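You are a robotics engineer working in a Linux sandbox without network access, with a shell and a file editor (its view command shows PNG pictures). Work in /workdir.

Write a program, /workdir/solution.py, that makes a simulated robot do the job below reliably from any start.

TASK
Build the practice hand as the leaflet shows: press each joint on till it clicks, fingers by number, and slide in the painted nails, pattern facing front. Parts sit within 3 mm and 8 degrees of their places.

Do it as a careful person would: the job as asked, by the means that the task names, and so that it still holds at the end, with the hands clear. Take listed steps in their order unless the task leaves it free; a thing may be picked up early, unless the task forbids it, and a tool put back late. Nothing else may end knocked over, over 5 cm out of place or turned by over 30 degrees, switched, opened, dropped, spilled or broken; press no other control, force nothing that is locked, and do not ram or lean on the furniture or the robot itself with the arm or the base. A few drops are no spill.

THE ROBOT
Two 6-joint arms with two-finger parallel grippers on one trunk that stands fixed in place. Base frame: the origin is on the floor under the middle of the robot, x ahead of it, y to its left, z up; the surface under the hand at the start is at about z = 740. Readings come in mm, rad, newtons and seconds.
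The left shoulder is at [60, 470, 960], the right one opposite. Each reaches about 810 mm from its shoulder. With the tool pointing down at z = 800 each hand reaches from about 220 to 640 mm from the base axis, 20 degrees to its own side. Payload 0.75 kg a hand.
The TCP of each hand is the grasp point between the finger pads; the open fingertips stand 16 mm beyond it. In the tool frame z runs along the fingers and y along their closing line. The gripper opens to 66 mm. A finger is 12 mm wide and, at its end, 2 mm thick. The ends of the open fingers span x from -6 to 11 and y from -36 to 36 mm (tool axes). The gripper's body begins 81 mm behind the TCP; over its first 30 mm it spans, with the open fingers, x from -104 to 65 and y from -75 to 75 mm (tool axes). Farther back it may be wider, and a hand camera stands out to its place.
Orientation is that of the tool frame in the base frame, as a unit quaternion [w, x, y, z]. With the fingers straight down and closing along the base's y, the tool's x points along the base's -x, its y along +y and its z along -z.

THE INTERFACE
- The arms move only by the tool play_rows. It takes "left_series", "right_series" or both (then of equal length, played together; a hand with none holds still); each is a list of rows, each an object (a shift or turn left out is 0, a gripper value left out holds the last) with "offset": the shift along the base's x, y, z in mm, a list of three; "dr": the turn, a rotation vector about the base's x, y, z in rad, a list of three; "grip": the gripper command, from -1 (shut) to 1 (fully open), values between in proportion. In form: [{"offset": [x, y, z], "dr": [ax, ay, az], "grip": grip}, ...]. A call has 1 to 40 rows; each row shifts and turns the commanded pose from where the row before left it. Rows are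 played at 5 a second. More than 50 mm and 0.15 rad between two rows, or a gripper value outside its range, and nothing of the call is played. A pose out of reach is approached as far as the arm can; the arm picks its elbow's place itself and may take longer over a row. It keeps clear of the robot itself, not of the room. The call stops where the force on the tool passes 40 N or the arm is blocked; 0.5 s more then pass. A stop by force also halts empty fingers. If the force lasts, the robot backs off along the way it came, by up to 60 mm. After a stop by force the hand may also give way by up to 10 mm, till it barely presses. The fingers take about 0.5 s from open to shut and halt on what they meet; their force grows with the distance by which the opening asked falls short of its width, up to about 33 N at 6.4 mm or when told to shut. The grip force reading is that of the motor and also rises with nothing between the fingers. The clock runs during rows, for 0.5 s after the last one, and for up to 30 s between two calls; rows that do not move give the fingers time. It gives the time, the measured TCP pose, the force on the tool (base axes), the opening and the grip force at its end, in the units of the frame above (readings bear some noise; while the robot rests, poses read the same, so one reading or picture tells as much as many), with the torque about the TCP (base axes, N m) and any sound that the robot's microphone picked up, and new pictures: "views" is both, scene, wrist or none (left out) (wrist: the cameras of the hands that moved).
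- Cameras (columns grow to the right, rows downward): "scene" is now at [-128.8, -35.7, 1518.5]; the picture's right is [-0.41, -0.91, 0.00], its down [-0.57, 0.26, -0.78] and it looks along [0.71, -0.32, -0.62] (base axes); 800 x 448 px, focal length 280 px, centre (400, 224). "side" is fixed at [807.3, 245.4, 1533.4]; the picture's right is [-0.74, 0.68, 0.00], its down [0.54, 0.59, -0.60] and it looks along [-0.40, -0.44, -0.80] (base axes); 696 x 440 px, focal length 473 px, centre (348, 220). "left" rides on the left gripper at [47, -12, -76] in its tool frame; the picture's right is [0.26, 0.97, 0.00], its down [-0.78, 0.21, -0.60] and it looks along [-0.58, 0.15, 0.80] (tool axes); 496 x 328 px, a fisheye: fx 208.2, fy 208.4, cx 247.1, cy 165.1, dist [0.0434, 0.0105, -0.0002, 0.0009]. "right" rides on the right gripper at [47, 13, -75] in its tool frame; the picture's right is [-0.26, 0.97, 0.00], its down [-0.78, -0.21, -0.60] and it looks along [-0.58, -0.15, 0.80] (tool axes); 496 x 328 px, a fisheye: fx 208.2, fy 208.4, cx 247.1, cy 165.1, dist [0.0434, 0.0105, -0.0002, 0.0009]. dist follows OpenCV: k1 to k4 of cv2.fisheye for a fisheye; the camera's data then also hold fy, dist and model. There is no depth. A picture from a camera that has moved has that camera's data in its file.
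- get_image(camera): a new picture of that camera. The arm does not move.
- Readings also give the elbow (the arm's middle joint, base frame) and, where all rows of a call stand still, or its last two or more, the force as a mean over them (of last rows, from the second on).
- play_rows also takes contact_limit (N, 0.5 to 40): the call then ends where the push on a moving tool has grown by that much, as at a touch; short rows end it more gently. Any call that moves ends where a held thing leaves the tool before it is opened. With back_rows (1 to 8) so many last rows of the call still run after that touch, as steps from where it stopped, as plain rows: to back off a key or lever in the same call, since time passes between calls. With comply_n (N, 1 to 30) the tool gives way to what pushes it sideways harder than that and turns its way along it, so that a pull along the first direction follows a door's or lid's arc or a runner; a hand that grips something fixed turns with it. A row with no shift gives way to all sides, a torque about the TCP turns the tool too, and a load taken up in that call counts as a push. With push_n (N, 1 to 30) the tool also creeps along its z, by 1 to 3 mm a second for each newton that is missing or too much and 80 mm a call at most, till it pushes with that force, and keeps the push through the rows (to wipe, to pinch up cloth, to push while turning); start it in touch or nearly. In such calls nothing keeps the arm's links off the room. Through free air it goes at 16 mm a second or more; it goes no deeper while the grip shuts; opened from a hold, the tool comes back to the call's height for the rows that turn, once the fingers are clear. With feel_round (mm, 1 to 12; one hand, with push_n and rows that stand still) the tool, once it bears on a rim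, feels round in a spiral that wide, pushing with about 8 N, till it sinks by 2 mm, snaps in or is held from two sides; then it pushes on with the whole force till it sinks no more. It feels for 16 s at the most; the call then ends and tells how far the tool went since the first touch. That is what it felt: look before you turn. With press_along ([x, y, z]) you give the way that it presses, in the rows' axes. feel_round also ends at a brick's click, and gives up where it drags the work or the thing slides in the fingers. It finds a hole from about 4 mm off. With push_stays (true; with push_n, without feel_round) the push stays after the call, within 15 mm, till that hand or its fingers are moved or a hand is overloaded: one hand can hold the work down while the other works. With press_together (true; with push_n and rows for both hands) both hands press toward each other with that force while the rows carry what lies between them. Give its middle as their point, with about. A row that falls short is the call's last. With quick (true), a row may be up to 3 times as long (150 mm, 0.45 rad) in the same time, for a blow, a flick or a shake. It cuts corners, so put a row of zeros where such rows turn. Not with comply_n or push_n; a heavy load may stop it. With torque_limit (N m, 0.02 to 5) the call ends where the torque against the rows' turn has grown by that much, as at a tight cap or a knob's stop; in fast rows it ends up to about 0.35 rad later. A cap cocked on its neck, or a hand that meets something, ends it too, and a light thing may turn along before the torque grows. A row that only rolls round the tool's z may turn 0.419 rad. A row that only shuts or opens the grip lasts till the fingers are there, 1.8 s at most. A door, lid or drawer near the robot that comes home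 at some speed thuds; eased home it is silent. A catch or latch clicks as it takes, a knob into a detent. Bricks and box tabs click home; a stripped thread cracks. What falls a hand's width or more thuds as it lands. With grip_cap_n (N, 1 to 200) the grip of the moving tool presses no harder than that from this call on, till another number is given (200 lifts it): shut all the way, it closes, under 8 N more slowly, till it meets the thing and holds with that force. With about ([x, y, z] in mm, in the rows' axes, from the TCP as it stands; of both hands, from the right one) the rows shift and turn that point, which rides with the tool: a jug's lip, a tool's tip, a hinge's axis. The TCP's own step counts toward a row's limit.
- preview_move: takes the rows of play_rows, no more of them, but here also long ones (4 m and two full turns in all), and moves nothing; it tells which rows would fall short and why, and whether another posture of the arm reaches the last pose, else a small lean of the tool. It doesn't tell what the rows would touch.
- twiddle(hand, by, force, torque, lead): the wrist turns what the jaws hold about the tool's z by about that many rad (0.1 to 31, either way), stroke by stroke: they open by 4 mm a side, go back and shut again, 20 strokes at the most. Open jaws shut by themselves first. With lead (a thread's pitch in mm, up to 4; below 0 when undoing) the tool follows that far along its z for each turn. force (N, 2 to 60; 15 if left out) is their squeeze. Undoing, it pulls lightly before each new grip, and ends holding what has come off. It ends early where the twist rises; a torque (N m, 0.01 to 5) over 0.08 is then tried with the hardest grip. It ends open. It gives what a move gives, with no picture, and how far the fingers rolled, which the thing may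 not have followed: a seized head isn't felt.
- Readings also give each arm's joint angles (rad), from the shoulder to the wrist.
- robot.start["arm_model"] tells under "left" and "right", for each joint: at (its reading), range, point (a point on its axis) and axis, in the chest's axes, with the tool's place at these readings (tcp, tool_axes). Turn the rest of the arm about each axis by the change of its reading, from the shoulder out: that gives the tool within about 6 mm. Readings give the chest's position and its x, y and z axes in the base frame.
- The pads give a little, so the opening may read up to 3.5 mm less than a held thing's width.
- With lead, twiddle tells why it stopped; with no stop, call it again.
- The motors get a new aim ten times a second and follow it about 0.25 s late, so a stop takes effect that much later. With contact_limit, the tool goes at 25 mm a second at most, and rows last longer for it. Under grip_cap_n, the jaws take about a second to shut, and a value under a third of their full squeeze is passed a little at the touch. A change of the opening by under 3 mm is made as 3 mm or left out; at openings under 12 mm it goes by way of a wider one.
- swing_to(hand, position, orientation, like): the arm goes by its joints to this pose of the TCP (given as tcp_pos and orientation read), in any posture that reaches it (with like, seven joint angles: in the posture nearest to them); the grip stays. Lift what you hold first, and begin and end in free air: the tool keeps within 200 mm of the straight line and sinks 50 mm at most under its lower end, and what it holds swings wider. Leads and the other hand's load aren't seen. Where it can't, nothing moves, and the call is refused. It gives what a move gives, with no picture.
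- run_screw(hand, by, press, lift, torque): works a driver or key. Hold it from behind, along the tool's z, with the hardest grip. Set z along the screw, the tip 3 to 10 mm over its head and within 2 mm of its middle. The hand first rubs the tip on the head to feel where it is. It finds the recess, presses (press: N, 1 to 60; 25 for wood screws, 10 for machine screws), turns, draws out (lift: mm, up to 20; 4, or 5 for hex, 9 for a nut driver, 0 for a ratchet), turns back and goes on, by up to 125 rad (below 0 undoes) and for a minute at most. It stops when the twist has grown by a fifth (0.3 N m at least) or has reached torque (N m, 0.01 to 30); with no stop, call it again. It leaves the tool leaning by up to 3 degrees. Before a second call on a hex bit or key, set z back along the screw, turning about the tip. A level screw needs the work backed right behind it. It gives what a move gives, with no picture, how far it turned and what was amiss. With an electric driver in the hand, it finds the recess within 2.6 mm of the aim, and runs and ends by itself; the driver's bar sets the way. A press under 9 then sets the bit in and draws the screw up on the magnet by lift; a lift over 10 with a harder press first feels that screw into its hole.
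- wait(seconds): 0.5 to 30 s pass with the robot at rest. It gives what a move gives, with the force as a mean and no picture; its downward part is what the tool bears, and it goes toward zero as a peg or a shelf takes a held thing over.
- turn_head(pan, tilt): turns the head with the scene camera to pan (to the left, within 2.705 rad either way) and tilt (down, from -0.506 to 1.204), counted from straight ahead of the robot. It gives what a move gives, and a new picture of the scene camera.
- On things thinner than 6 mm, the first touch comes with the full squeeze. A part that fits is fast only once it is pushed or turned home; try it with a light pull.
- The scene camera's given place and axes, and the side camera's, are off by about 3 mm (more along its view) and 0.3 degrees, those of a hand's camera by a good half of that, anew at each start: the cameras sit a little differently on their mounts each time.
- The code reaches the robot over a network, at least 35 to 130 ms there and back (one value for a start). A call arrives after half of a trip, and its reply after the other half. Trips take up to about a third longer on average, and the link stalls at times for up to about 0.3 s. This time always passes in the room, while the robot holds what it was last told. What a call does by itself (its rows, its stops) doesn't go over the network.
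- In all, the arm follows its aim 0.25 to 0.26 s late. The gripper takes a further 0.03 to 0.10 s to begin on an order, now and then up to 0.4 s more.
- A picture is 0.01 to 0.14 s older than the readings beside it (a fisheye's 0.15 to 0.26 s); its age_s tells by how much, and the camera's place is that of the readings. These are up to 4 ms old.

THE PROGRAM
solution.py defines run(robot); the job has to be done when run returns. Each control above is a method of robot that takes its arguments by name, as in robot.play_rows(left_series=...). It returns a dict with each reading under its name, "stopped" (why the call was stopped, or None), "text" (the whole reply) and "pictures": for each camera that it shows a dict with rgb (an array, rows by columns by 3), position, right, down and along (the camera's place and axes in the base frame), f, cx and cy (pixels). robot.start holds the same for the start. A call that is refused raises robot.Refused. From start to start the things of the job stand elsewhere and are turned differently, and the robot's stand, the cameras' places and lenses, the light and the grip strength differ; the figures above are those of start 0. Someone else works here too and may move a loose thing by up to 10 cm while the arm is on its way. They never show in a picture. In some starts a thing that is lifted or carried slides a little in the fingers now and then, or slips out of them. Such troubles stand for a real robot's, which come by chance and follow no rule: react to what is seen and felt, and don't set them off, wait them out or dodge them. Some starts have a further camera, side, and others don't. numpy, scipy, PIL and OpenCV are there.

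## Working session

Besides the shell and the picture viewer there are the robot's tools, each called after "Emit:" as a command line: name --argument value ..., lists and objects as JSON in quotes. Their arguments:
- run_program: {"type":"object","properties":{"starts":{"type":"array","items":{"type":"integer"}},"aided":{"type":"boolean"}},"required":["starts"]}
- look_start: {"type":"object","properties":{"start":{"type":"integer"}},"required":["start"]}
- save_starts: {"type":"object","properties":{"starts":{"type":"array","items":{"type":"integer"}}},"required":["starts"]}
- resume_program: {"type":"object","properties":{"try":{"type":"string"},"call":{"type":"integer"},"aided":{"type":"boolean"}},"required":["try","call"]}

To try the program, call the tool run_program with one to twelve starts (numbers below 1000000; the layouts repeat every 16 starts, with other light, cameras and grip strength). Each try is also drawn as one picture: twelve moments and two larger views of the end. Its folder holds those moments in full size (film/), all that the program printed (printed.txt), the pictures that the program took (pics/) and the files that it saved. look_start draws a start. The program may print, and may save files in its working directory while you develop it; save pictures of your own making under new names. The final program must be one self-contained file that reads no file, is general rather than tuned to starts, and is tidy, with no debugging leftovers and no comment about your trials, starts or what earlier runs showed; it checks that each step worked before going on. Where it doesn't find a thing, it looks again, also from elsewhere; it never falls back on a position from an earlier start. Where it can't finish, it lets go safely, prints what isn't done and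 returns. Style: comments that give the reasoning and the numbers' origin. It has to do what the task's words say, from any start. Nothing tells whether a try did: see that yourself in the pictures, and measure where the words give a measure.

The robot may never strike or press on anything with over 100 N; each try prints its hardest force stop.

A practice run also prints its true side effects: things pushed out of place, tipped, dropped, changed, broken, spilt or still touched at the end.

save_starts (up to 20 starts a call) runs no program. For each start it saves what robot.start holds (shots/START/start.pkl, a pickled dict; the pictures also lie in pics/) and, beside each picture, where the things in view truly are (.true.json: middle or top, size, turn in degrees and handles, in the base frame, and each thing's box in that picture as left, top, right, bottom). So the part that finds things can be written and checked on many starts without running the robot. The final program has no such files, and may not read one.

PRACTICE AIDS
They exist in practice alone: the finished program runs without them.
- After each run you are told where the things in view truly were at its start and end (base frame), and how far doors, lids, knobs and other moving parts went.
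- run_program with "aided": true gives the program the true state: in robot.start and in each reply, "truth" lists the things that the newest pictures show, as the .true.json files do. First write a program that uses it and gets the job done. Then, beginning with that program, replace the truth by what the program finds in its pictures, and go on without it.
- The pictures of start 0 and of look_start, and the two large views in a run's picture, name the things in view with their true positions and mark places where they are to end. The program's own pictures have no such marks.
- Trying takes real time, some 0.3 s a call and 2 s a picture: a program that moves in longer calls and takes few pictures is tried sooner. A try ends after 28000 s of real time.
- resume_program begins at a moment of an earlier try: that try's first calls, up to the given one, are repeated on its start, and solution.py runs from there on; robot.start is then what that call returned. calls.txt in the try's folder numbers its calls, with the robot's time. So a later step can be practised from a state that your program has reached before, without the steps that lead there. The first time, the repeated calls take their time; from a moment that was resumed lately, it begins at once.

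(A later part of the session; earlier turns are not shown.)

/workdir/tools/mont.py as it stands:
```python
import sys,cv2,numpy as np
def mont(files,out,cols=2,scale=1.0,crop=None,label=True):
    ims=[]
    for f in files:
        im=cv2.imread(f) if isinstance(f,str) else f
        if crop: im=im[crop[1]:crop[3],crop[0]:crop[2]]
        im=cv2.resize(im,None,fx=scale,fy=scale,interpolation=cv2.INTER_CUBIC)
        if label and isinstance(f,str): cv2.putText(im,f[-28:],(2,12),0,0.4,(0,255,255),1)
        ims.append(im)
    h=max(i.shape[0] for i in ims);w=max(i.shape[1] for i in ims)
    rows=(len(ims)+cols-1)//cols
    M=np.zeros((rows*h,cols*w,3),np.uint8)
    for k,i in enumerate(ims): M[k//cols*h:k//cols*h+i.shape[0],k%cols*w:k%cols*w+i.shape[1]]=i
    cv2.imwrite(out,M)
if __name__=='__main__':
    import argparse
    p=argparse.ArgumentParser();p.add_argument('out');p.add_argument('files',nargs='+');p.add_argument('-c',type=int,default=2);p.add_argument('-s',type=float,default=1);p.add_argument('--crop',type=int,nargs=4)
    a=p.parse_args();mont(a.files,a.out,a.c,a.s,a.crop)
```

View /workdir/v/a.png

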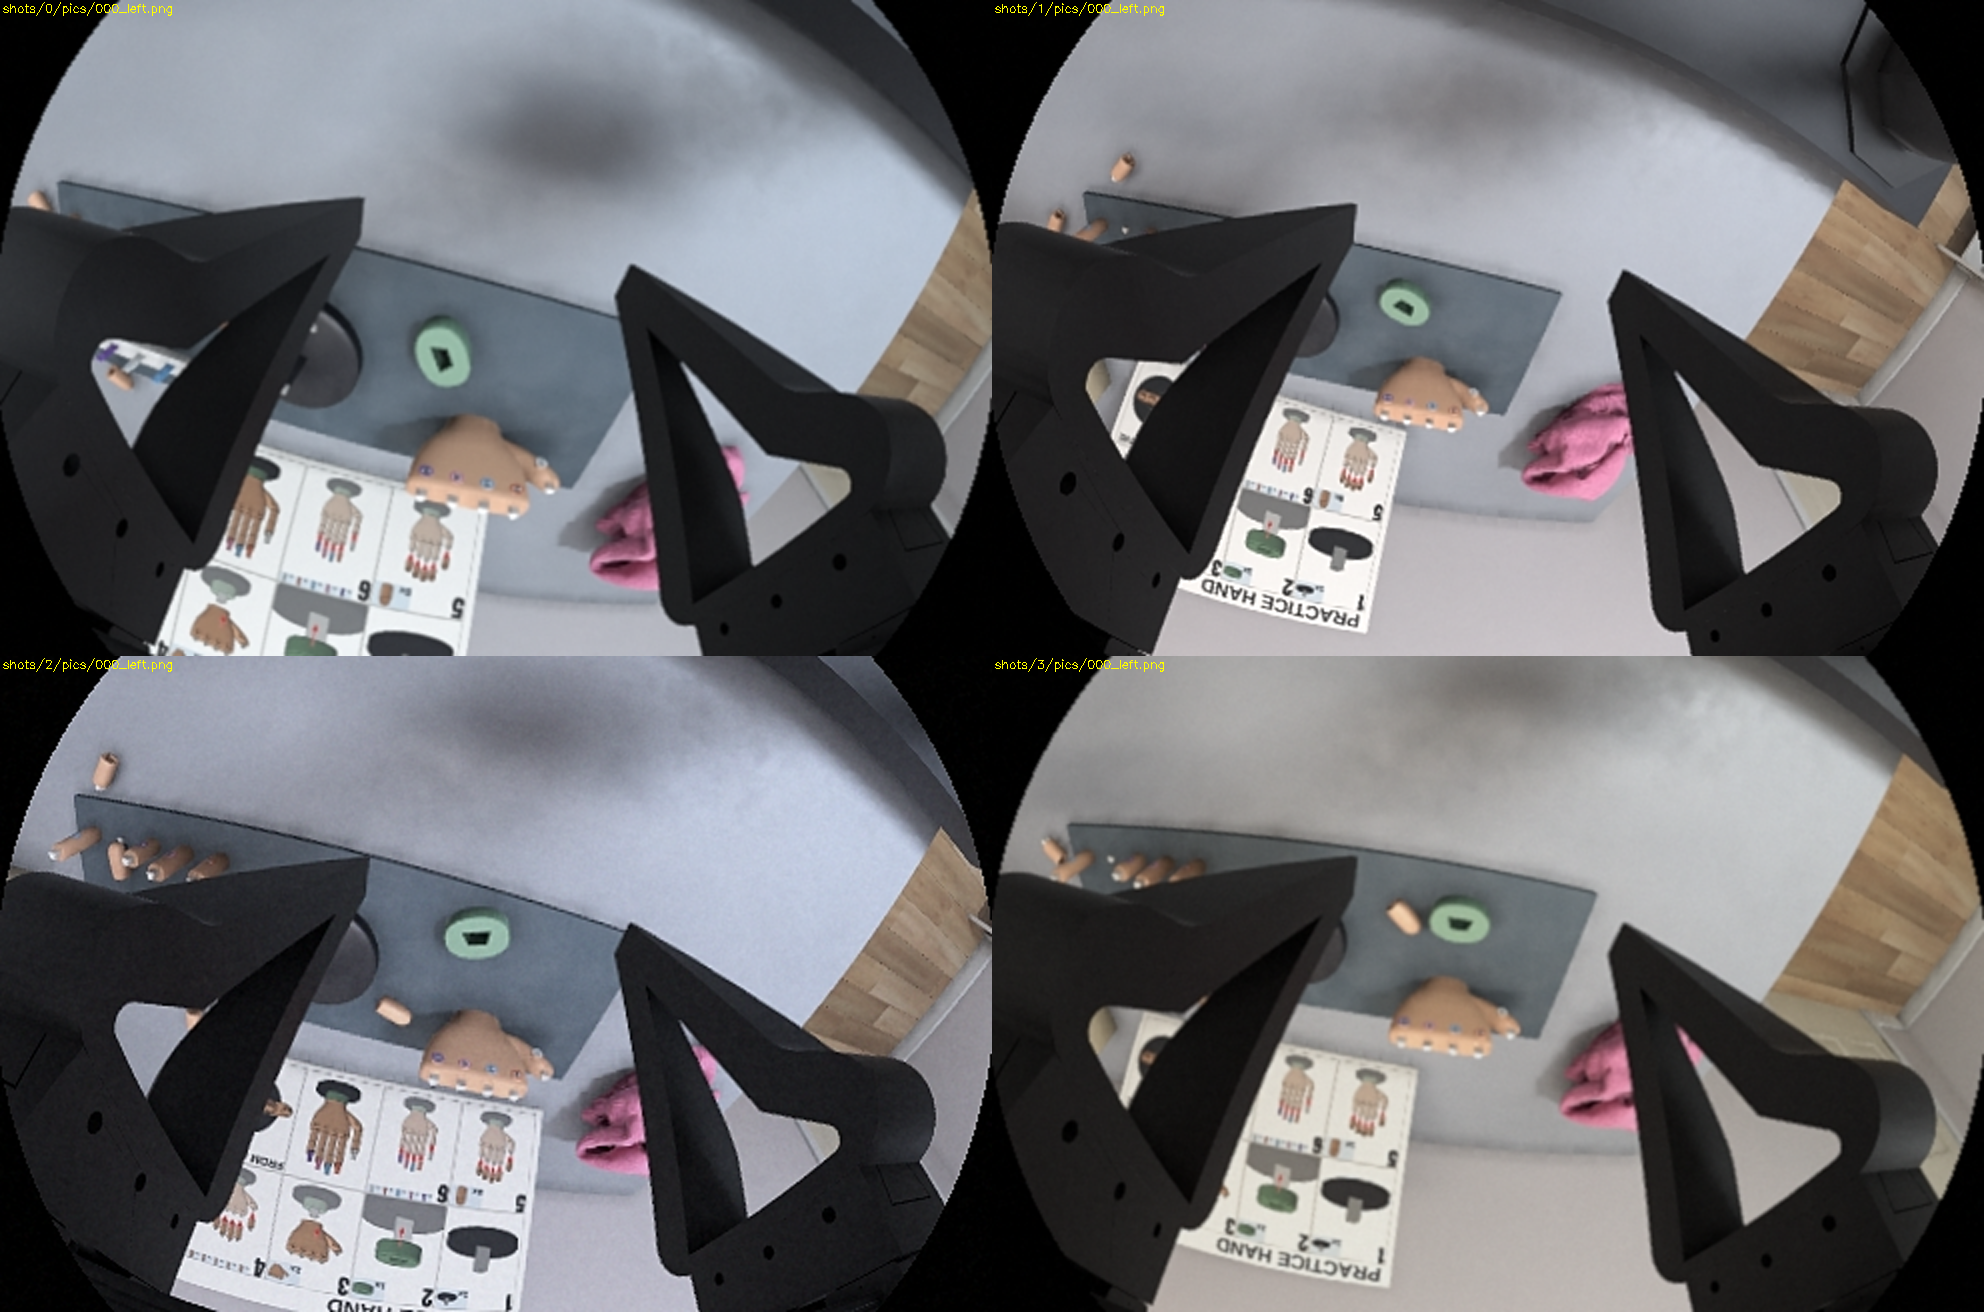

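View /workdir/v/b.png

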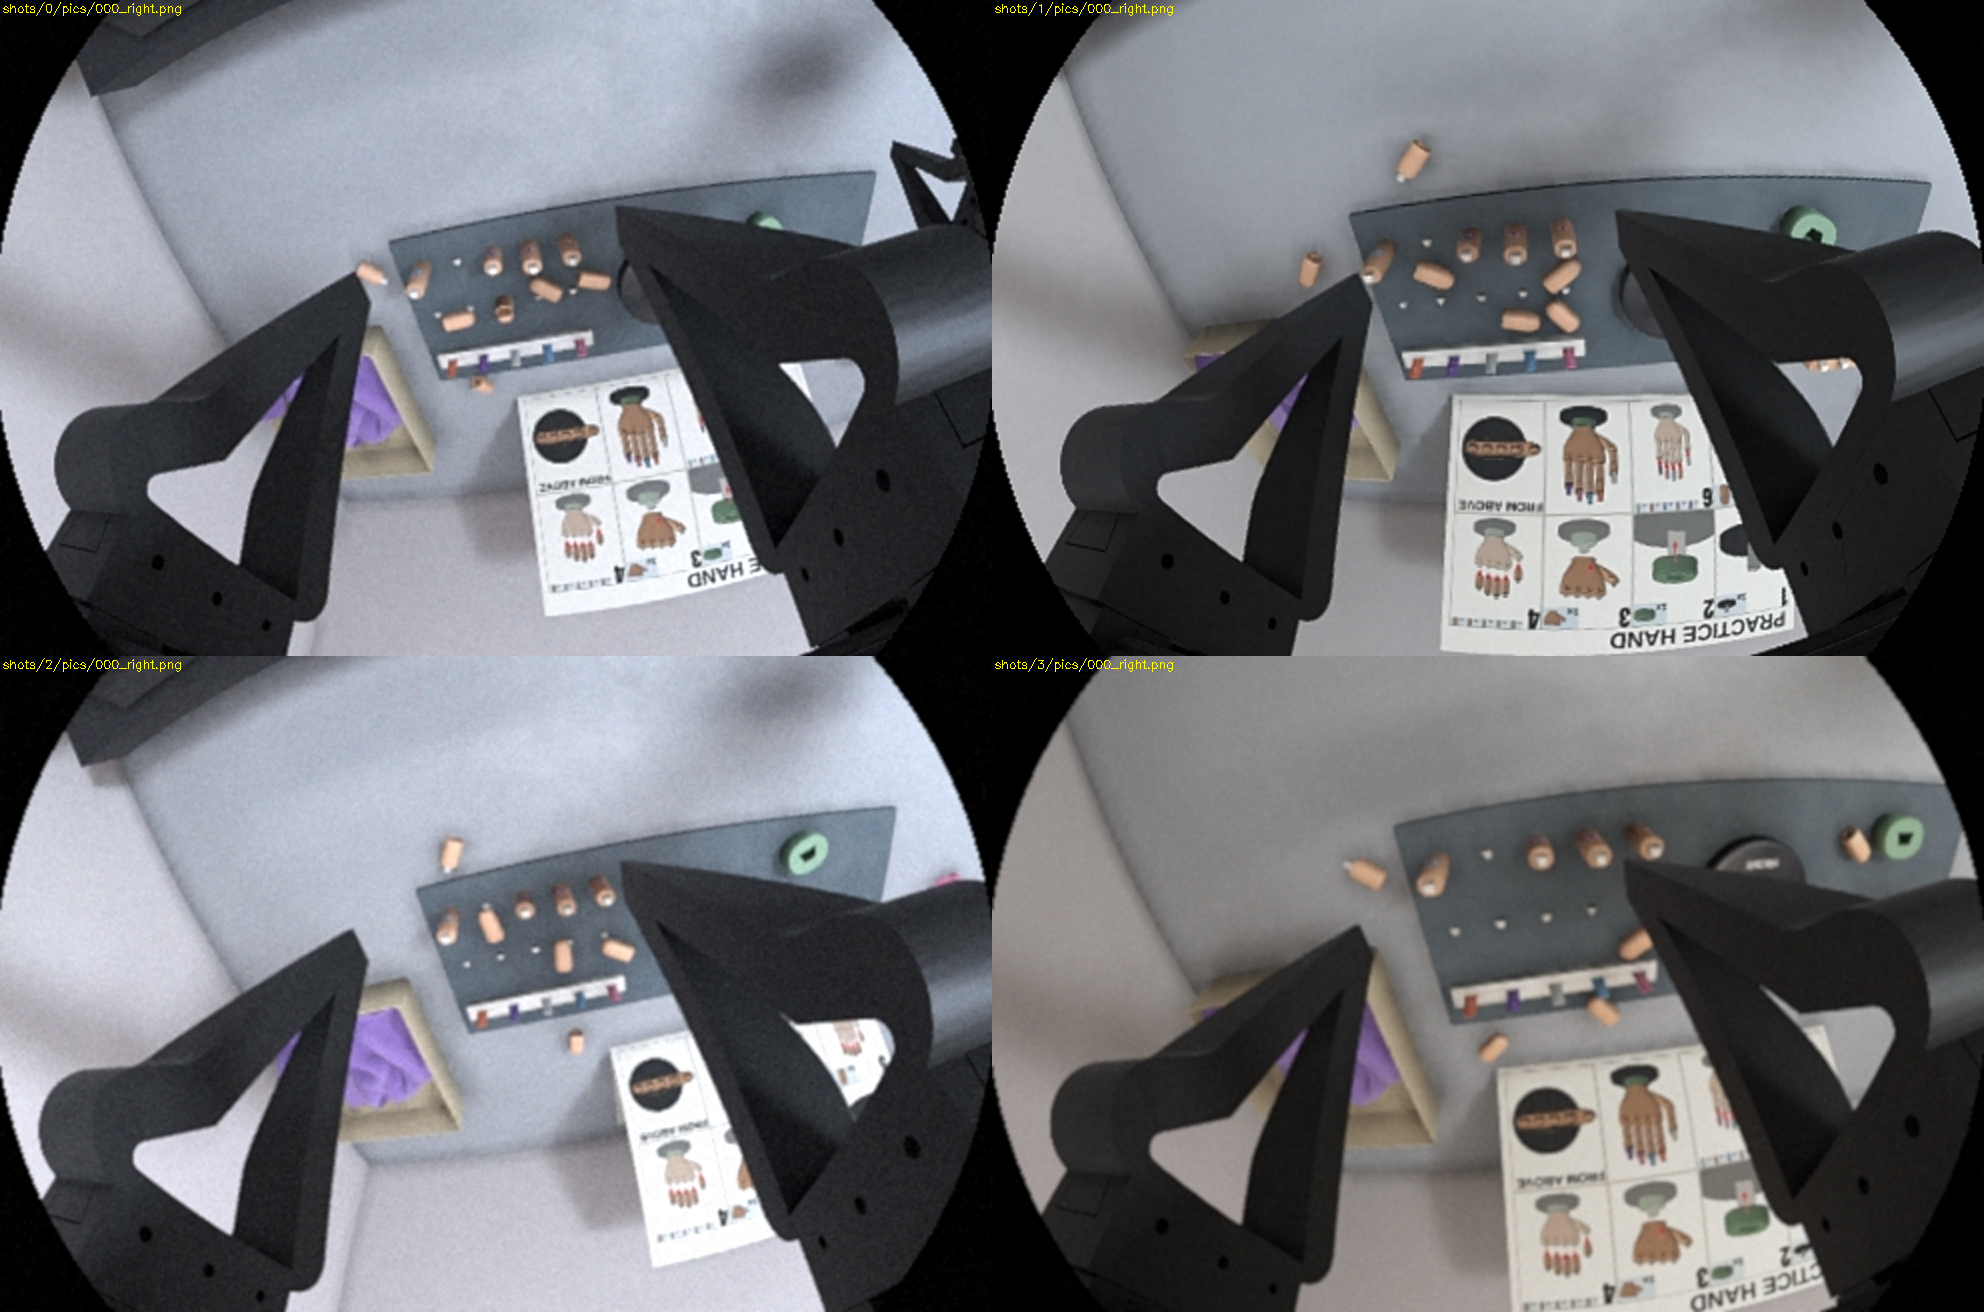

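View /workdir/v/c.png

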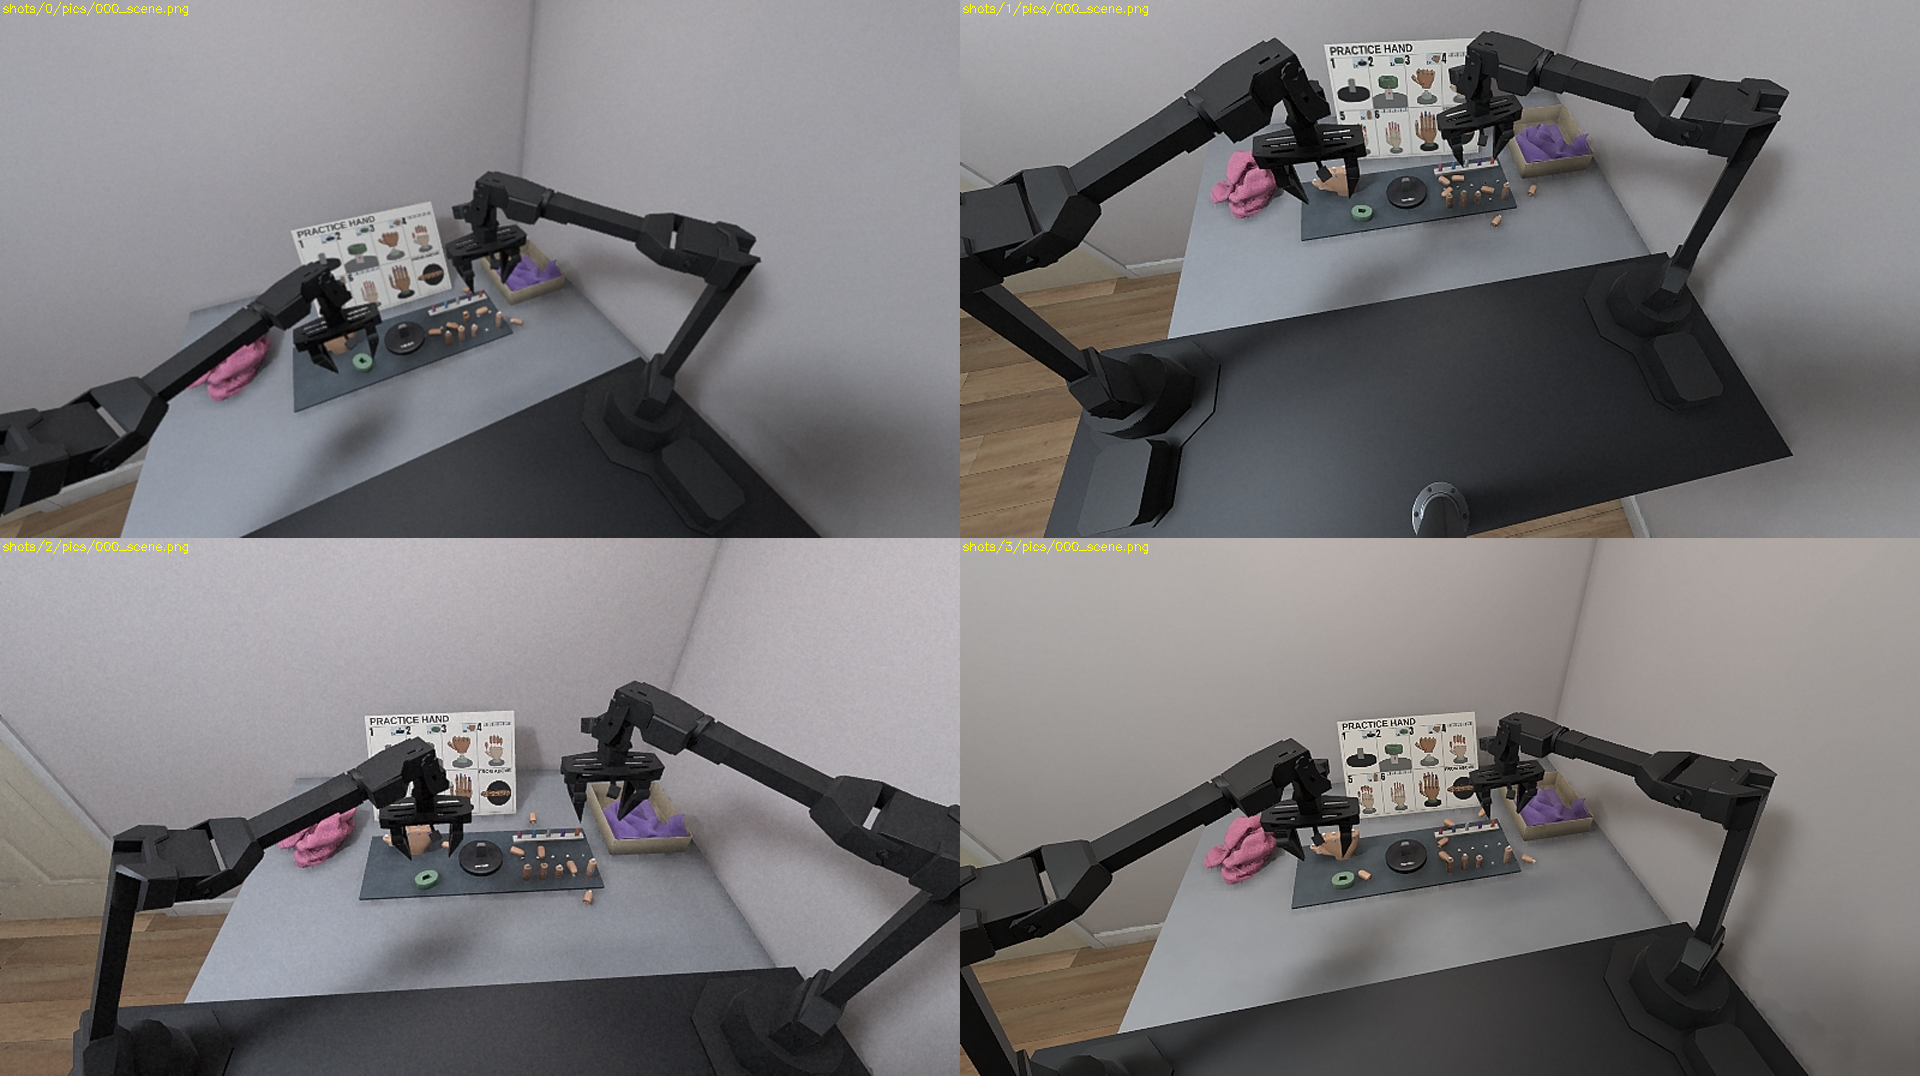

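View /workdir/v/d.png

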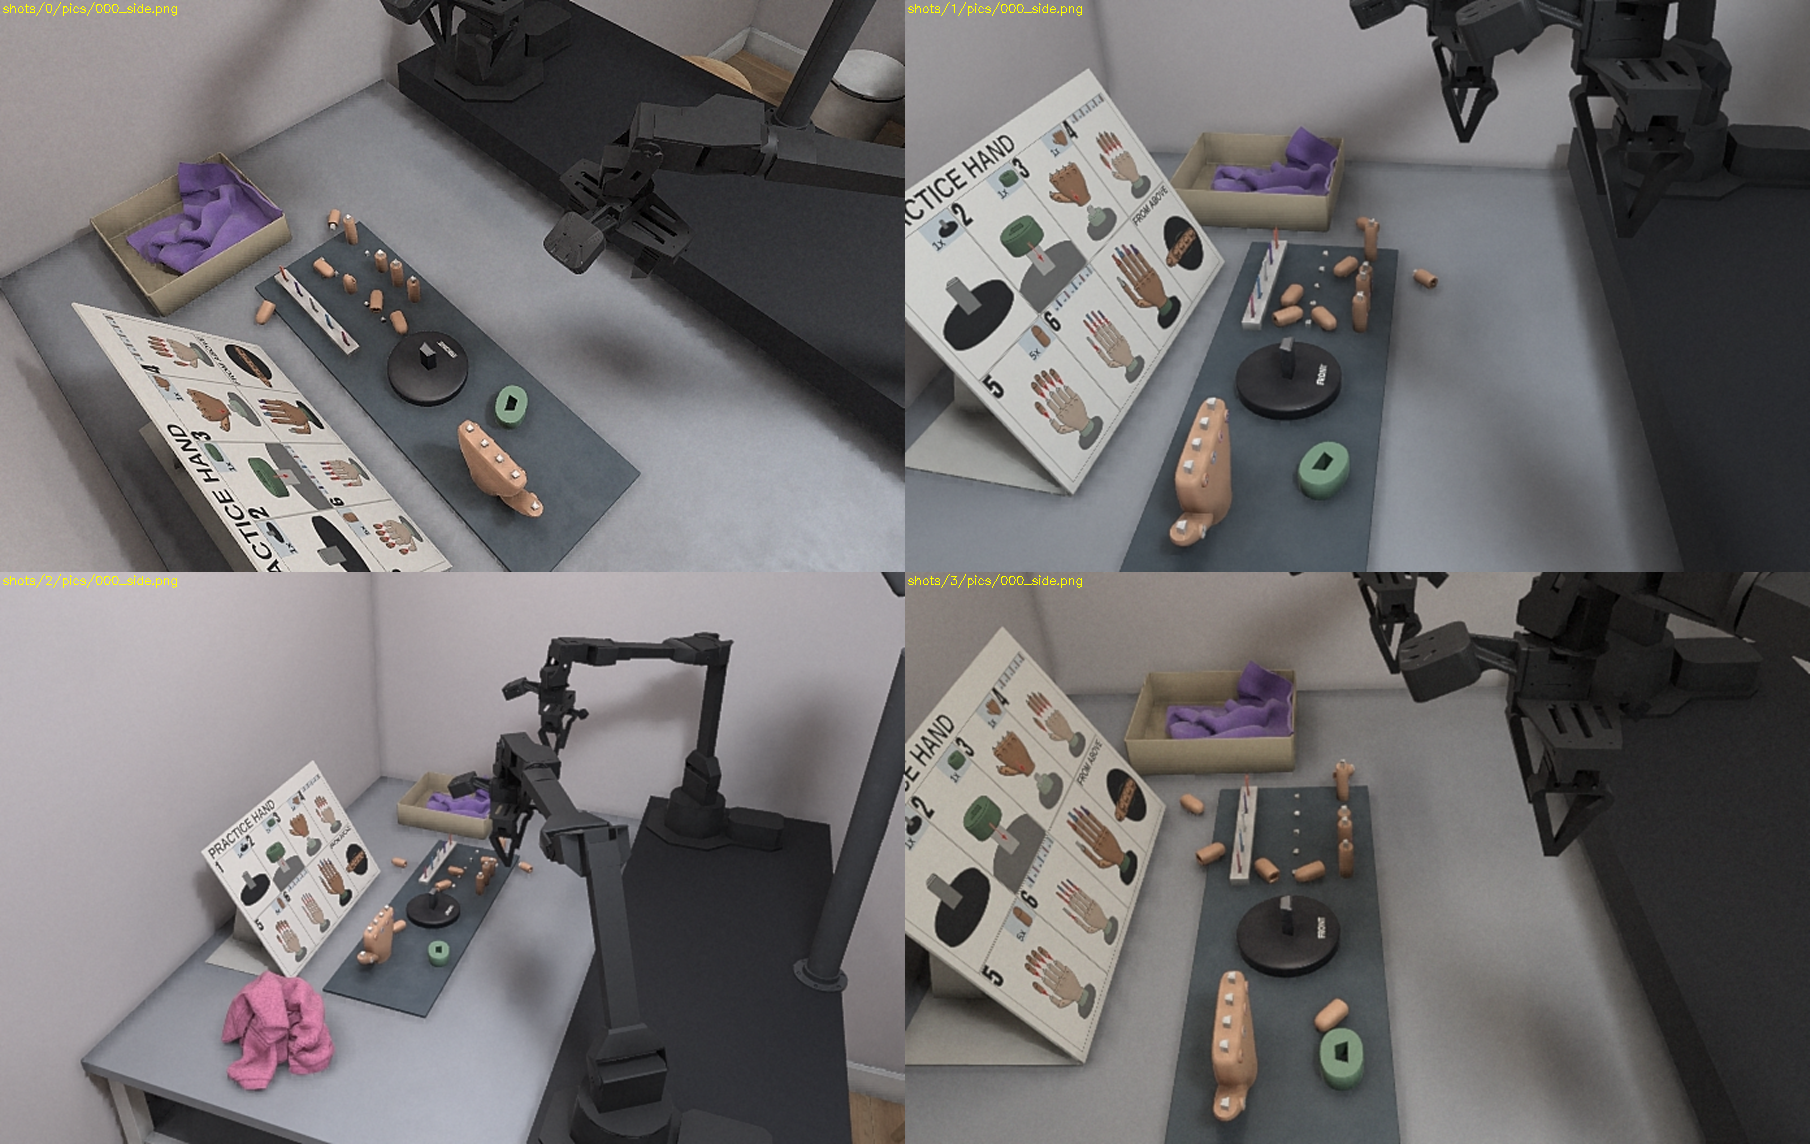

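```bash
cd /workdir; cat > tools/geo.py <<'E'
import numpy as np, json, pickle, cv2
from scipy.spatial.transform import Rotation as Rot
def load_cam(png):
    c=json.load(open(png[:-4]+'.json')); c={k:(np.array(v) if isinstance(v,list) else v) for k,v in c.items()}
    c['rgb']=cv2.imread(png)[:,:,::-1]; return c
def ray(c,u,v):
    x=(u-c['cx'])/c['f']; y=(v-c['cy'])/c.get('fy',c['f'])
    if 'dist' in c:
        td=np.hypot(x,y); t=td; k=c['dist']
        for _ in range(10): t=td/(1+k[0]*t**2+k[1]*t**4+k[2]*t**6+k[3]*t**8)
        d=np.array([x/td*np.sin(t),y/td*np.sin(t),np.cos(t)])
    else: d=np.array([x,y,1.])
    d=d[0]*c['right']+d[1]*c['down']+d[2]*c['along']; return d/np.linalg.norm(d)
def tri(obs):
    A=np.zeros((3,3));b=np.zeros(3)
    for c,u,v in obs:
        d=ray(c,u,v);P=np.eye(3)-np.outer(d,d);A+=P;b+=P@c['position']
    return np.linalg.solve(A,b)
def onz(c,u,v,z):
    d=ray(c,u,v);return c['position']+d*(z-c['position'][2])/d[2]
E
python3 - <<'E'
import sys; sys.path.insert(0,'tools')
from geo import *
sc=load_cam('shots/3/pics/000_scene.png'); sd=load_cam('shots/3/pics/000_side.png')
print(onz(sd,(1085-905)/1.3,(1062-572)/1.3,740), onz(sd,(1165-905)/1.3,(803-572)/1.3,740))
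print(tri([(sc,(1474-960)/1.2,(712-538)/1.2),(sd,(1003-905)/1.3,(628-572)/1.3)]))
for s in range(16):
    d=pickle.load(open(f'shots/{s}/start.pkl','rb'))
    p=d['pictures']; print(s,[ (k,p[k]['rgb'].shape[:2],round(p[k]['f'],1)) for k in p], p['left']['cx'],p['left']['cy'],p['left']['dist'], d['arm_model']['right']['point'][1])
E
```

```text
[739.8889272  102.36925163 740.        ] [ 722.71565447 -325.16191121  740.        ]
[ 867.22701417 -315.71073941 1004.88485181]
0 [('scene', (448, 800), 279.5), ('right', (328, 496), 208.2), ('left', (328, 496), 208.2), ('side', (440, 696), 473.3)] 247.1 165.1 [ 0.0434  0.0105 -0.0002  0.0009] [60.0, -470.0, 0.0]
1 [('scene', (448, 800), 282.7), ('right', (328, 496), 208.2), ('left', (328, 496), 208.2), ('side', (440, 696), 604.4)] 247.1 165.1 [ 0.0434  0.0105 -0.0002  0.0009] [60.0, -470.0, 0.0]
2 [('scene', (448, 800), 319.1), ('right', (328, 496), 208.2), ('left', (328, 496), 208.2), ('side', (440, 696), 604.4)] 247.1 165.1 [ 0.0434  0.0105 -0.0002  0.0009] [60.0, -470.0, 0.0]
3 [('scene', (448, 800), 299.8), ('right', (328, 496), 208.2), ('left', (328, 496), 208.2), ('side', (440, 696), 602.9)] 247.1 165.1 [ 0.0434  0.0105 -0.0002  0.0009] [60.0, -470.0, 0.0]
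4 [('scene', (448, 800), 294.3), ('right', (328, 496), 208.2), ('left', (328, 496), 208.2), ('side', (440, 696), 538.4)] 247.1 165.1 [ 0.0434  0.0105 -0.0002  0.0009] [60.0, -470.0, 0.0]
5 [('scene', (448, 800), 300.0), ('right', (328, 496), 208.2), ('left', (328, 496), 208.2), ('side', (440, 696), 604.4)] 247.1 165.1 [ 0.0434  0.0105 -0.0002  0.0009] [60.0, -470.0, 0.0]
6 [('scene', (448, 800), 322.5), ('right', (328, 496), 208.2), ('left', (328, 496), 208.2), ('side', (440, 696), 554.5)] 247.1 165.1 [ 0.0434  0.0105 -0.0002  0.0009] [60.0, -470.0, 0.0]
7 [('scene', (448, 800), 303.9), ('right', (328, 496), 208.2), ('left', (328, 496), 208.2), ('side', (440, 696), 558.0)] 247.1 165.1 [ 0.0434  0.0105 -0.0002  0.0009] [60.0, -470.0, 0.0]
8 [('scene', (448, 800), 305.7), ('right', (328, 496), 208.2), ('left', (328, 496), 208.2), ('side', (440, 696), 563.3)] 247.1 165.1 [ 0.0434  0.0105 -0.0002  0.0009] [60.0, -470.0, 0.0]
9 [('scene', (448, 800), 273.9), ('right', (328, 496), 208.2), ('left', (328, 496), 208.2), ('side', (440, 696), 602.5)] 247.1 165.1 [ 0.0434  0.0105 -0.0002  0.0009] [60.0, -470.0, 0.0]
10 [('scene', (448, 800), 268.1), ('right', (328, 496), 208.2), ('left', (328, 496), 208.2), ('side', (440, 696), 583.7)] 247.1 165.1 [ 0.0434  0.0105 -0.0002  0.0009] [60.0, -470.0, 0.0]
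11 [('scene', (448, 800), 303.6), ('right', (328, 496), 208.2), ('left', (328, 496), 208.2), ('side', (440, 696), 604.4)] 247.1 165.1 [ 0.0434  0.0105 -0.0002  0.0009] [60.0, -470.0, 0.0]
12 [('scene', (448, 800), 278.1), ('right', (328, 496), 208.2), ('left', (328, 496), 208.2), ('side', (440, 696), 604.4)] 247.1 165.1 [ 0.0434  0.0105 -0.0002  0.0009] [60.0, -470.0, 0.0]
13 [('scene', (448, 800), 301.9), ('right', (328, 496), 208.2), ('left', (328, 496), 208.2), ('side', (440, 696), 548.4)] 247.1 165.1 [ 0.0434  0.0105 -0.0002  0.0009] [60.0, -470.0, 0.0]
14 [('scene', (448, 800), 362.0), ('right', (328, 496), 208.2), ('left', (328, 496), 208.2), ('side', (440, 696), 604.4)] 247.1 165.1 [ 0.0434  0.0105 -0.0002  0.0009] [60.0, -470.0, 0.0]
15 [('scene', (448, 800), 304.1), ('right', (328, 496), 208.2), ('left', (328, 496), 208.2), ('side', (440, 696), 604.4)] 247.1 165.1 [ 0.0434  0.0105 -0.0002  0.0009] [60.0, -470.0, 0.0]
```

```bash
cd /workdir; cat > solution.py <<'E'
import numpy as np, os, time, pickle
from scipy.spatial.transform import Rotation as Rot
np.set_printoptions(precision=2, suppress=True, linewidth=200)
def pose(r,h):
    q=r[h+'_orientation']; return np.array(r[h+'_tcp_pos'],float), Rot.from_quat([q[1],q[2],q[3],q[0]]).as_matrix()
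def tool(az,tilt,roll=0):
    R0=np.diag([-1.,1,-1])
    return Rot.from_euler('z',az,degrees=True).as_matrix()@Rot.from_euler('y',-tilt,degrees=True).as_matrix()@R0@Rot.from_euler('z',roll,degrees=True).as_matrix()
def run(robot):
    print(os.getcwd(), os.listdir('.'), os.path.exists('/workdir/tools'), os.cpu_count(), [a for a in dir(robot) if not a.startswith('_')])
    r=robot.start
    cmd={h:pose(r,h) for h in('left','right')}
    log=[]
    def go(h,p,R,grip=None,views='wrist',step=30):
        p0,R0=cmd[h]; p=np.array(p,float)
        rv=Rot.from_matrix(R@R0.T).as_rotvec()
        n=int(max(np.linalg.norm(p-p0)/step,np.linalg.norm(rv)/0.12))+1
        rows=[{'offset':list((p-p0)/n),'dr':list(rv/n)} for _ in range(n)]+[{'offset':[0,0,0]}]*2
        if grip is not None: rows[0]=dict(rows[0],grip=grip)
        t=time.time()
        r=robot.play_rows(**{h+'_series':rows},views=views)
        cmd[h]=(p,R); pm,Rm=pose(r,h)
        print('go',h,p,'err',pm-p,np.degrees(Rot.from_matrix(Rm@R.T).as_rotvec()),r['stopped'],r['time_s'],r[h+'_wrist_force'],'real',round(time.time()-t,2))
        log.append(r)
        return r
    r=go('left',[330,300,1050],tool(0,0),views='none'); print(r['text'])
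    r=go('right',[450,-250,1000],tool(10,30)); print(r['text']); print(r.get('truth'))
    for y,az in ((-260,15),(-160,20),(-60,25),(10,30)):
        go('right',[690,y,950],tool(az,45))
        go('right',[660,y,880],tool(az,35))
    go('right',[500,-200,950],tool(20,10),views='none')
    for y in (-160,-240,-310):
        go('right',[470,y,850],tool(0,15))
    go('right',[400,-260,850],tool(0,30),views='none')
    for y in (-310,-240,-170):
        go('right',[425,y,815],tool(0,30))
    go('right',[450,-200,900],tool(0,10),views='none')
    for y in (-180,-240,-300):
        go('right',[590,y,850],tool(0,20))
    go('right',[550,-200,920],tool(20,30),views='none')
    go('right',[520,-70,860],tool(40,35))
    go('right',[400,-300,1000],tool(0,0),views='none')
    go('left',[550,160,900],tool(-30,30))
    go('left',[530,138,860],tool(0,30))
    go('left',[490,100,820],tool(-30,10))
    r=robot.turn_head(pan=-0.1,tilt=0.85)
    pickle.dump(log,open('log.pkl','wb'))
E
```

```text
(no output)
```

Emit:
run_program --starts '[4]' --aided true

```text
start 4: the program ran to its end; ended at 53 s after 29 calls; force stops 2, the hardest at 56 N; side effects: none; picture: runs/003_start4/film.png
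truly, at the start (base frame, mm): wrist cuff middle [499.0, 63.0, 759.0], turned 16.0 degrees; painted nail middle [605.0, -238.0, 769.0], turned -90.0 degrees; painted nail middle [605.0, -318.0, 769.0], turned -90.0 degrees; painted nail middle [605.0, -198.0, 769.0], turned -90.0 degrees; painted nail middle [605.0, -158.0, 769.0], turned -90.0 degrees; painted nail middle [605.0, -278.0, 769.0], turned -90.0 degrees; practice palm middle [588.0, 138.0, 795.0], turned -90.0 degrees; practice thumb middle [377.0, -273.0, 748.0], turned -173.0 degrees; practice fingertip middle [538.0, -158.0, 766.0], turned -90.0 degrees; practice finger middle [475.0, -158.0, 774.0], turned -90.0 degrees; practice fingertip middle [573.0, -209.0, 757.0], turned -146.0 degrees; practice finger middle [457.0, -321.0, 756.0], turned -19.0 degrees; practice fingertip middle [538.0, -238.0, 766.0], turned -90.0 degrees; practice finger middle [475.0, -198.0, 776.0], turned -90.0 degrees; practice fingertip middle [678.0, -248.0, 749.0], turned 14.0 degrees; practice finger middle [475.0, -238.0, 770.0], turned -90.0 degrees
truly, at the end (base frame, mm): wrist cuff middle [499.0, 63.0, 759.0], turned 16.0 degrees; painted nail middle [605.0, -238.0, 769.0], turned -90.0 degrees; painted nail middle [605.0, -278.0, 769.0], turned -90.0 degrees; practice palm middle [588.0, 138.0, 795.0], turned -90.0 degrees; practice thumb middle [378.0, -266.0, 748.0], turned -174.0 degrees; practice fingertip middle [538.0, -158.0, 766.0], turned -90.0 degrees; practice finger middle [475.0, -158.0, 774.0], turned -90.0 degrees; practice fingertip middle [573.0, -209.0, 757.0], turned -146.0 degrees; practice finger middle [457.0, -321.0, 756.0], turned -19.0 degrees; practice fingertip middle [538.0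, -238.0, 766.0], turned -90.0 degrees; practice finger middle [475.0, -198.0, 776.0], turned -90.0 degrees; practice fingertip middle [678.0, -248.0, 749.0], turned 14.0 degrees; practice finger middle [475.0, -238.0, 770.0], turned -90.0 degrees; practice fingertip middle [511.0, -362.0, 750.0], turned 59.0 degrees; practice stand middle [543.0, -48.0, 778.0], turned -90.0 degrees; practice work board middle [543.0, -48.0, 753.0], turned -90.0 degrees
0. 950.] err [-35.6 -93.4 -79.7] [-4.83 10.32 -5.7 ] None 16.4 [-8.5, -5.8, 2.3] real 0.97
go right [660.  10. 880.] err [-31.5 -92.3 -61.8] [-4.31  7.67 -5.29] None 17.5 [-3.8, -3.7, 3.4] real 1.22
go right [ 500. -200.  950.] err [-36.6 -89.6 -77.4] [-5.57  9.31 -4.69] None 20.5 [5.8, 1.3, -1.4] real 2.41
go right [ 470. -160.  850.] err [-34.5 -91.6 -66.2] [-1.66  9.37 -4.96] None 22.2 [1.0, 0.4, 2.0] real 1.92
go right [ 470. -240.  850.] err [-38.7 -91.4 -75.1] [-2.09 10.52 -5.25] None 23.8 [3.7, 2.7, -2.8] real 1.39
go right [ 470. -310.  850.] err [-38.4 -89.9 -74.3] [-1.75 10.63 -5.21] None 25.3 [4.5, 0.9, -3.0] real 1.67
go right [ 400. -260.  850.] err [-35.  -92.8 -69.3] [-0.8   9.69 -5.44] None 26.9 [3.1, 1.1, -3.7] real 0.94
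go right [ 425. -310.  815.] err [-42.5 -75.8 -56.1] [-0.11  8.77 -3.59] stopped in row 5 (right hand): the force on the tool passed its limit at 56 N (the readings are from after the stop); the commanded pose is now the measured one 28.3 [-2.1, -1.6, 5.1] real 1.58
go right [ 425. -240.  815.] err [-43.3 -90.4 -55.7] [-0.97  8.77 -5.25] None 29.9 [-10.5, -11.1, 14.9] real 1.56
go right [ 425. -170.  815.] err [ -44.3 -159.7  -54.5] [-3.02  9.3  -7.35] stopped in row 3 (right hand): the force on the tool passed its limit at 55 N (the readings are from after the stop); the commanded pose is now the measured one 30.9 [-3.2, -2.5, 5.5] real 2.18
go right [ 450. -200.  900.] err [ -48.3 -156.7  -62. ] [-5.03 10.21 -5.74] None 32.6 [-0.6, 0.2, -1.9] real 1.23
go right [ 590. -180.  850.] err [ -49.2 -154.2  -59. ] [-3.49  9.98 -5.98] None 34.8 [-4.9, -1.6, 1.4] real 2.1
go right [ 590. -240.  850.] err [ -46.5 -151.9  -66. ] [-3.45 10.34 -6.2 ] None 36.4 [5.1, 2.5, -1.5] real 4.85
go right [ 590. -300.  850.] err [ -48.6 -101.1  -63.3] [-2.59  9.67 -1.16] None 37.9 [3.5, 16.1, -1.0] real 4.21
go right [ 550. -200.  920.] err [ -43.6 -159.2  -64. ] [-5.17  9.01 -7.2 ] None 39.9 [5.6, 1.6, -1.9] real 5.13
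go right [520. -70. 860.] err [ -46.8 -160.4  -58.4] [-7.49  6.81 -7.37] None 41.8 [-4.0, -2.2, 1.8] real 1.67
go right [ 400. -300. 1000.] err [ -45.9 -154.2  -61. ] [-5.4  10.33 -4.36] None 44.8 [-0.9, 0.9, -2.3] real 1.89
go left [550. 160. 900.] err [-4.8 -0.9 -1.9] [-0.09  1.49 -0.01] None 47.9 [-6.1, 2.4, -0.3] real 2.34
go left [530. 138. 860.] err [-2.3  2.7 -1.3] [ 0.09  0.34 -0.33] None 49.9 [-4.8, 5.0, 1.0] real 1.79
go left [490. 100. 820.] err [-5.2  0.  -1.1] [-0.36  1.07  0.04] None 52.0 [-6.7, 5.7, 1.0] real 1.9
```

```bash
cd /workdir; ls runs/003_start4 runs/003_start4/pics | head -30; cut -c1-400 runs/003_start4/printed.txt | head -70; head -5 runs/003_start4/calls.txt | cut -c1-300
```

```text
runs/003_start4:
calls.txt
film
film.png
log.pkl
pics
printed.txt
solution.py

runs/003_start4/pics:
000_left.json
000_left.png
000_right.json
000_right.png
000_scene.json
000_scene.png
000_side.json
000_side.png
002_right.json
002_right.png
003_right.json
003_right.png
005_right.json
005_right.png
006_right.json
006_right.png
007_right.json
007_right.png
009_right.json
009_right.png
/workdir/runs/003_start4 ['.link', 'solution.py', 'printed.txt', 'pics'] True 2 ['Refused', 'start']
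go left [ 330.  300. 1050.] err [ 1.9 -3.9  4.8] [-0.34  0.    0.23] None 2.8 [4.3, -2.6, 2.3] real 2.15
time_s: 2.8
left_tcp_pos: [331.9, 296.1, 1054.8]
left_orientation: [0.0, -0.002, 1.0, -0.003]
left_wrist_force: [4.3, -2.6, 2.3]
left_mean force: [3.84, -2.68, 1.78]
left_wrist_torque: [-0.02, -0.1, 0.01]
left_gripper_width: 66.0
left_finger_force: 0.0
left_joint angles: [0.565, -0.122, 0.0, 1.728, 0.007, 1.534, 0.567]
left_elbow: [79.0, 457.9, 1265.2]
right_tcp_pos: [366.9, -198.5, 1002.2]
right_orientation: [-0.009, -0.003, 1.0, -0.008]
right_wrist_force: [-1.7, -1.4, -0.9]
right_mean force: [-1.75, -1.58, -0.74]
right_wrist_torque: [0.04, 0.0, 0.01]
right_gripper_width: 66.0
right_finger_force: 0.2
right_joint angles: [0.724, 0.197, 0.0, 1.51, 0.0, 1.457, 0.719]
right_elbow: [147.9, -392.1, 1243.2]
left joints allow a turn about the tool's z of: [3.491, -2.443]
chest position: [0.0, 0.0, 959.9]
chest axes: [[1.0, 0.0, 0.0], [0.0, 1.0, 0.0], [0.0, 0.0, 1.0]]
head pan, tilt: [0.124, 1.063]
go right [ 450. -250. 1000.] err [-0.6  3.7 -4. ] [0.08 0.93 0.03] None 4.7 [3.9, 3.8, 0.3] real 1.77
time_s: 4.7
left_tcp_pos: [331.7, 296.3, 1054.7]
left_orientation: [-0.001, -0.002, 1.0, -0.003]
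left_wrist_force: [3.7, -2.2, 1.0]
left_mean force: [3.66, -3.24, 1.3]
left_wrist_torque: [-0.01, -0.08, 0.09]
left_gripper_width: 66.0
left_finger_force: 0.1
left_joint angles: [0.565, -0.124, 0.0, 1.73, 0.007, 1.534, 0.567]
left_elbow: [79.0, 457.9, 1265.2]
right_tcp_pos: [449.4, -246.3, 996.0]
right_orientation: [0.25, -0.084, 0.964, 0.024]
right_wrist_force: [3.9, 3.8, 0.3]
right_mean force: [4.21, 3.5, 0.11]
right_wrist_torque: [0.05, 0.08, -0.09]
right_gripper_width: 66.0
right_finger_force: 0.1
right_joint angles: [0.611, 0.04, 0.0, 1.824, -0.276, 0.827, 0.578]
right_elbow: [119.0, -429.1, 1256.9]
right joints allow a turn about the tool's z of: [2.443, -3.491]
chest position: [0.0, 0.0, 959.9]
chest axes: [[1.0, 0.0, 0.0], [0.0, 1.0, 0.0], [0.0, 0.0, 1.0]]
head pan, tilt: [0.124, 1.063]
[{'name': 'wrist cuff', 'centre': [499.0, 63.0, 759.0], 'size': [57.0, 42.0, 22.0], 'yaw': 16.0, 'tilt': 0, 'foot_top_z': [748.0, 770.0]}, {'name': 'painted nail', 'centre': [605.0, -238.0, 769.0], 'size': [12.0, 2.0, 38.0], 'yaw': -90.0, 'tilt': 0, 'foot_top_z': [750.0, 788.0]}, {'name': 'painted nail', 'centre': [605.0, -318.0, 769.0], 'size': [12.0, 2.0, 38.0], 'yaw': -90.0, 'tilt': 0, 'foot_to
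go right [ 690. -260.  950.] err [-3.3  2.1 -7.5] [0.13 0.79 0.65] None 7.7 [-7.9, -2.5, -0.1] real 2.22
go right [ 660. -260.  880.] err [ 0.2 -3.   0.2] [0.57 0.07 0.37] None 9.2 [1.1, -0.4, 1.3] real 1.46
go right [ 690. -160.  950.] err [-0.5 -3.6 -7.6] [-0.15  0.92  0.46] None 11.2 [-6.8, -4.5, 0.1] real 1.59
go right [ 660. -160.  880.] err [ 1.7 -2.3 -0.2] [0.36 0.07 0.28] None 12.7 [1.8, 0.4, 2.3] real 1.59
go right [690. -60. 950.] err [ -9.3 -34.9 -33.6] [-1.01  4.14 -1.53] None 14.0 [-3.0, -2.8, 1.2] real 1.69
go right [660. -60. 880.] err [-11.6 -35.9 -34.1] [-1.71  4.17 -1.02] None 15.6 [-5.4, -5.4, -0.2] real 1.61
go right [690.  10. 950.] err [-35.6 -93.4 -79.7] [-4.83 10.32 -5.7 ] None 16.4 [-8.5, -5.8, 2.3] real 0.97
go right [660.  10. 880.] err [-31.5 -92.3 -61.8] [-4.31  7.67 -5.29] None 17.5 [-3.8, -3.7, 3.4] real 1.22
go right [ 500. -200.  950.] err [-36.6 -89.6 -77.4] [-5.57  9.31 -4.69] None 20.5 [5.8, 1.3, -1.4] real 2.41
go right [ 470. -160.  850.] err [-34.5 -91.6 -66.2] [-1.66  9.37 -4.96] None 22.2 [1.0, 0.4, 2.0] real 1.92
go right [ 470. -240.  850.] err [-38.7 -91.4 -75.1] [-2.09 10.52 -5.25] None 23.8 [3.7, 2.7, -2.8] real 1.39
go right [ 470. -310.  850.] err [-38.4 -89.9 -74.3] [-1.75 10.63 -5.21] None 25.3 [4.5, 0.9, -3.0] real 1.67
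go right [ 400. -260.  850.] err [-35.  -92.8 -69.3] [-0.8   9.69 -5.44] None 26.9 [3.1, 1.1, -3.7] real 0.94
go right [ 425. -310.  815.] err [-42.5 -75.8 -56.1] [-0.11  8.77 -3.59] stopped in row 5 (right hand): the force on the tool passed its limit at 56 N (the readings are from after the stop); the commanded pose is now the measured one 28.3 [-2.1, -1.6, 5.1] real 1.58
go right [ 425. -240.  815.] err [-43.3 -90.4 -55.7] [-0.97  8.77 -5.25] None 29.9 [-10.5, -11.1, 14.9] real 1.56
go right [ 425. -170.  815.] err [ -44.3 -159.7  -54.5] [-3.02  9.3  -7.35] stopped in row 3 (right hand): the force on the tool passed its limit at 55 N (the readings are from after the stop); the commanded pose is now the measured one 30.9 [-3.2, -2.5, 5.5] real 2.18
go right [ 450. -200.  900.] err [ -48.3 -156.7  -62. ] [-5.03 10.21 -5.74] None 32.6 [-0.6, 0.2, -1.9] real 1.23
go right [ 590. -180.  850.] err [ -49.2 -154.2  -59. ] [-3.49  9.98 -5.98] None 34.8 [-4.9, -1.6, 1.4] real 2.1
go right [ 590. -240.  850.] err [ -46.5 -151.9  -66. ] [-3.45 10.34 -6.2 ] None 36.4 [5.1, 2.5, -1.5] real 4.85
go right [ 590. -300.  850.] err [ -48.6 -101.1  -63.3] [-2.59  9.67 -1.16] None 37.9 [3.5, 16.1, -1.0] real 4.21
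1 2.8 s play_rows
2 4.7 s play_rows
3 7.7 s play_rows
4 9.2 s play_rows
5 11.2 s play_rows
```

```bash
cd /workdir; ls runs/003_start4/pics/*.png | tr '\n' ' '; cat > tools/rot.py <<'E'
import sys,cv2
sys.path.insert(0,'/workdir/tools')
from mont import mont
import argparse
p=argparse.ArgumentParser();p.add_argument('out');p.add_argument('files',nargs='+');p.add_argument('-c',type=int,default=2);p.add_argument('-s',type=float,default=1);p.add_argument('--crop',type=int,nargs=4);p.add_argument('-g',type=float,default=1)
a=p.parse_args()
ims=[]
for f in a.files:
    im=cv2.imread(f)
    if a.crop: im=im[a.crop[1]:a.crop[3],a.crop[0]:a.crop[2]]
    im=cv2.resize(im[::-1,::-1],None,fx=a.s,fy=a.s,interpolation=cv2.INTER_CUBIC)
    if a.g!=1: im=(255*(im/255.)**a.g).astype('uint8')
    cv2.putText(im,f.split('/')[-1][:-4],(2,12),0,0.45,(0,255,255),1); ims.append(im)
mont(ims,a.out,a.c)
E
python3 tools/rot.py v/a.png runs/003_start4/pics/{003,005,006,007}_right.png -s 1.8
```

```text
runs/003_start4/pics/000_left.png runs/003_start4/pics/000_right.png runs/003_start4/pics/000_scene.png runs/003_start4/pics/000_side.png runs/003_start4/pics/002_right.png runs/003_start4/pics/003_right.png runs/003_start4/pics/005_right.png runs/003_start4/pics/006_right.png runs/003_start4/pics/007_right.png runs/003_start4/pics/009_right.png runs/003_start4/pics/010_right.png runs/003_start4/pics/011_right.png runs/003_start4/pics/012_right.png runs/003_start4/pics/015_right.png runs/003_start4/pics/016_right.png runs/003_start4/pics/017_right.png runs/003_start4/pics/020_right.png runs/003_start4/pics/021_right.png runs/003_start4/pics/022_right.png runs/003_start4/pics/025_right.png runs/003_start4/pics/026_right.png runs/003_start4/pics/027_right.png runs/003_start4/pics/030_right.png runs/003_start4/pics/033_left.png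 runs/003_start4/pics/034_left.png runs/003_start4/pics/036_left.png runs/003_start4/pics/037_scene.png 
```

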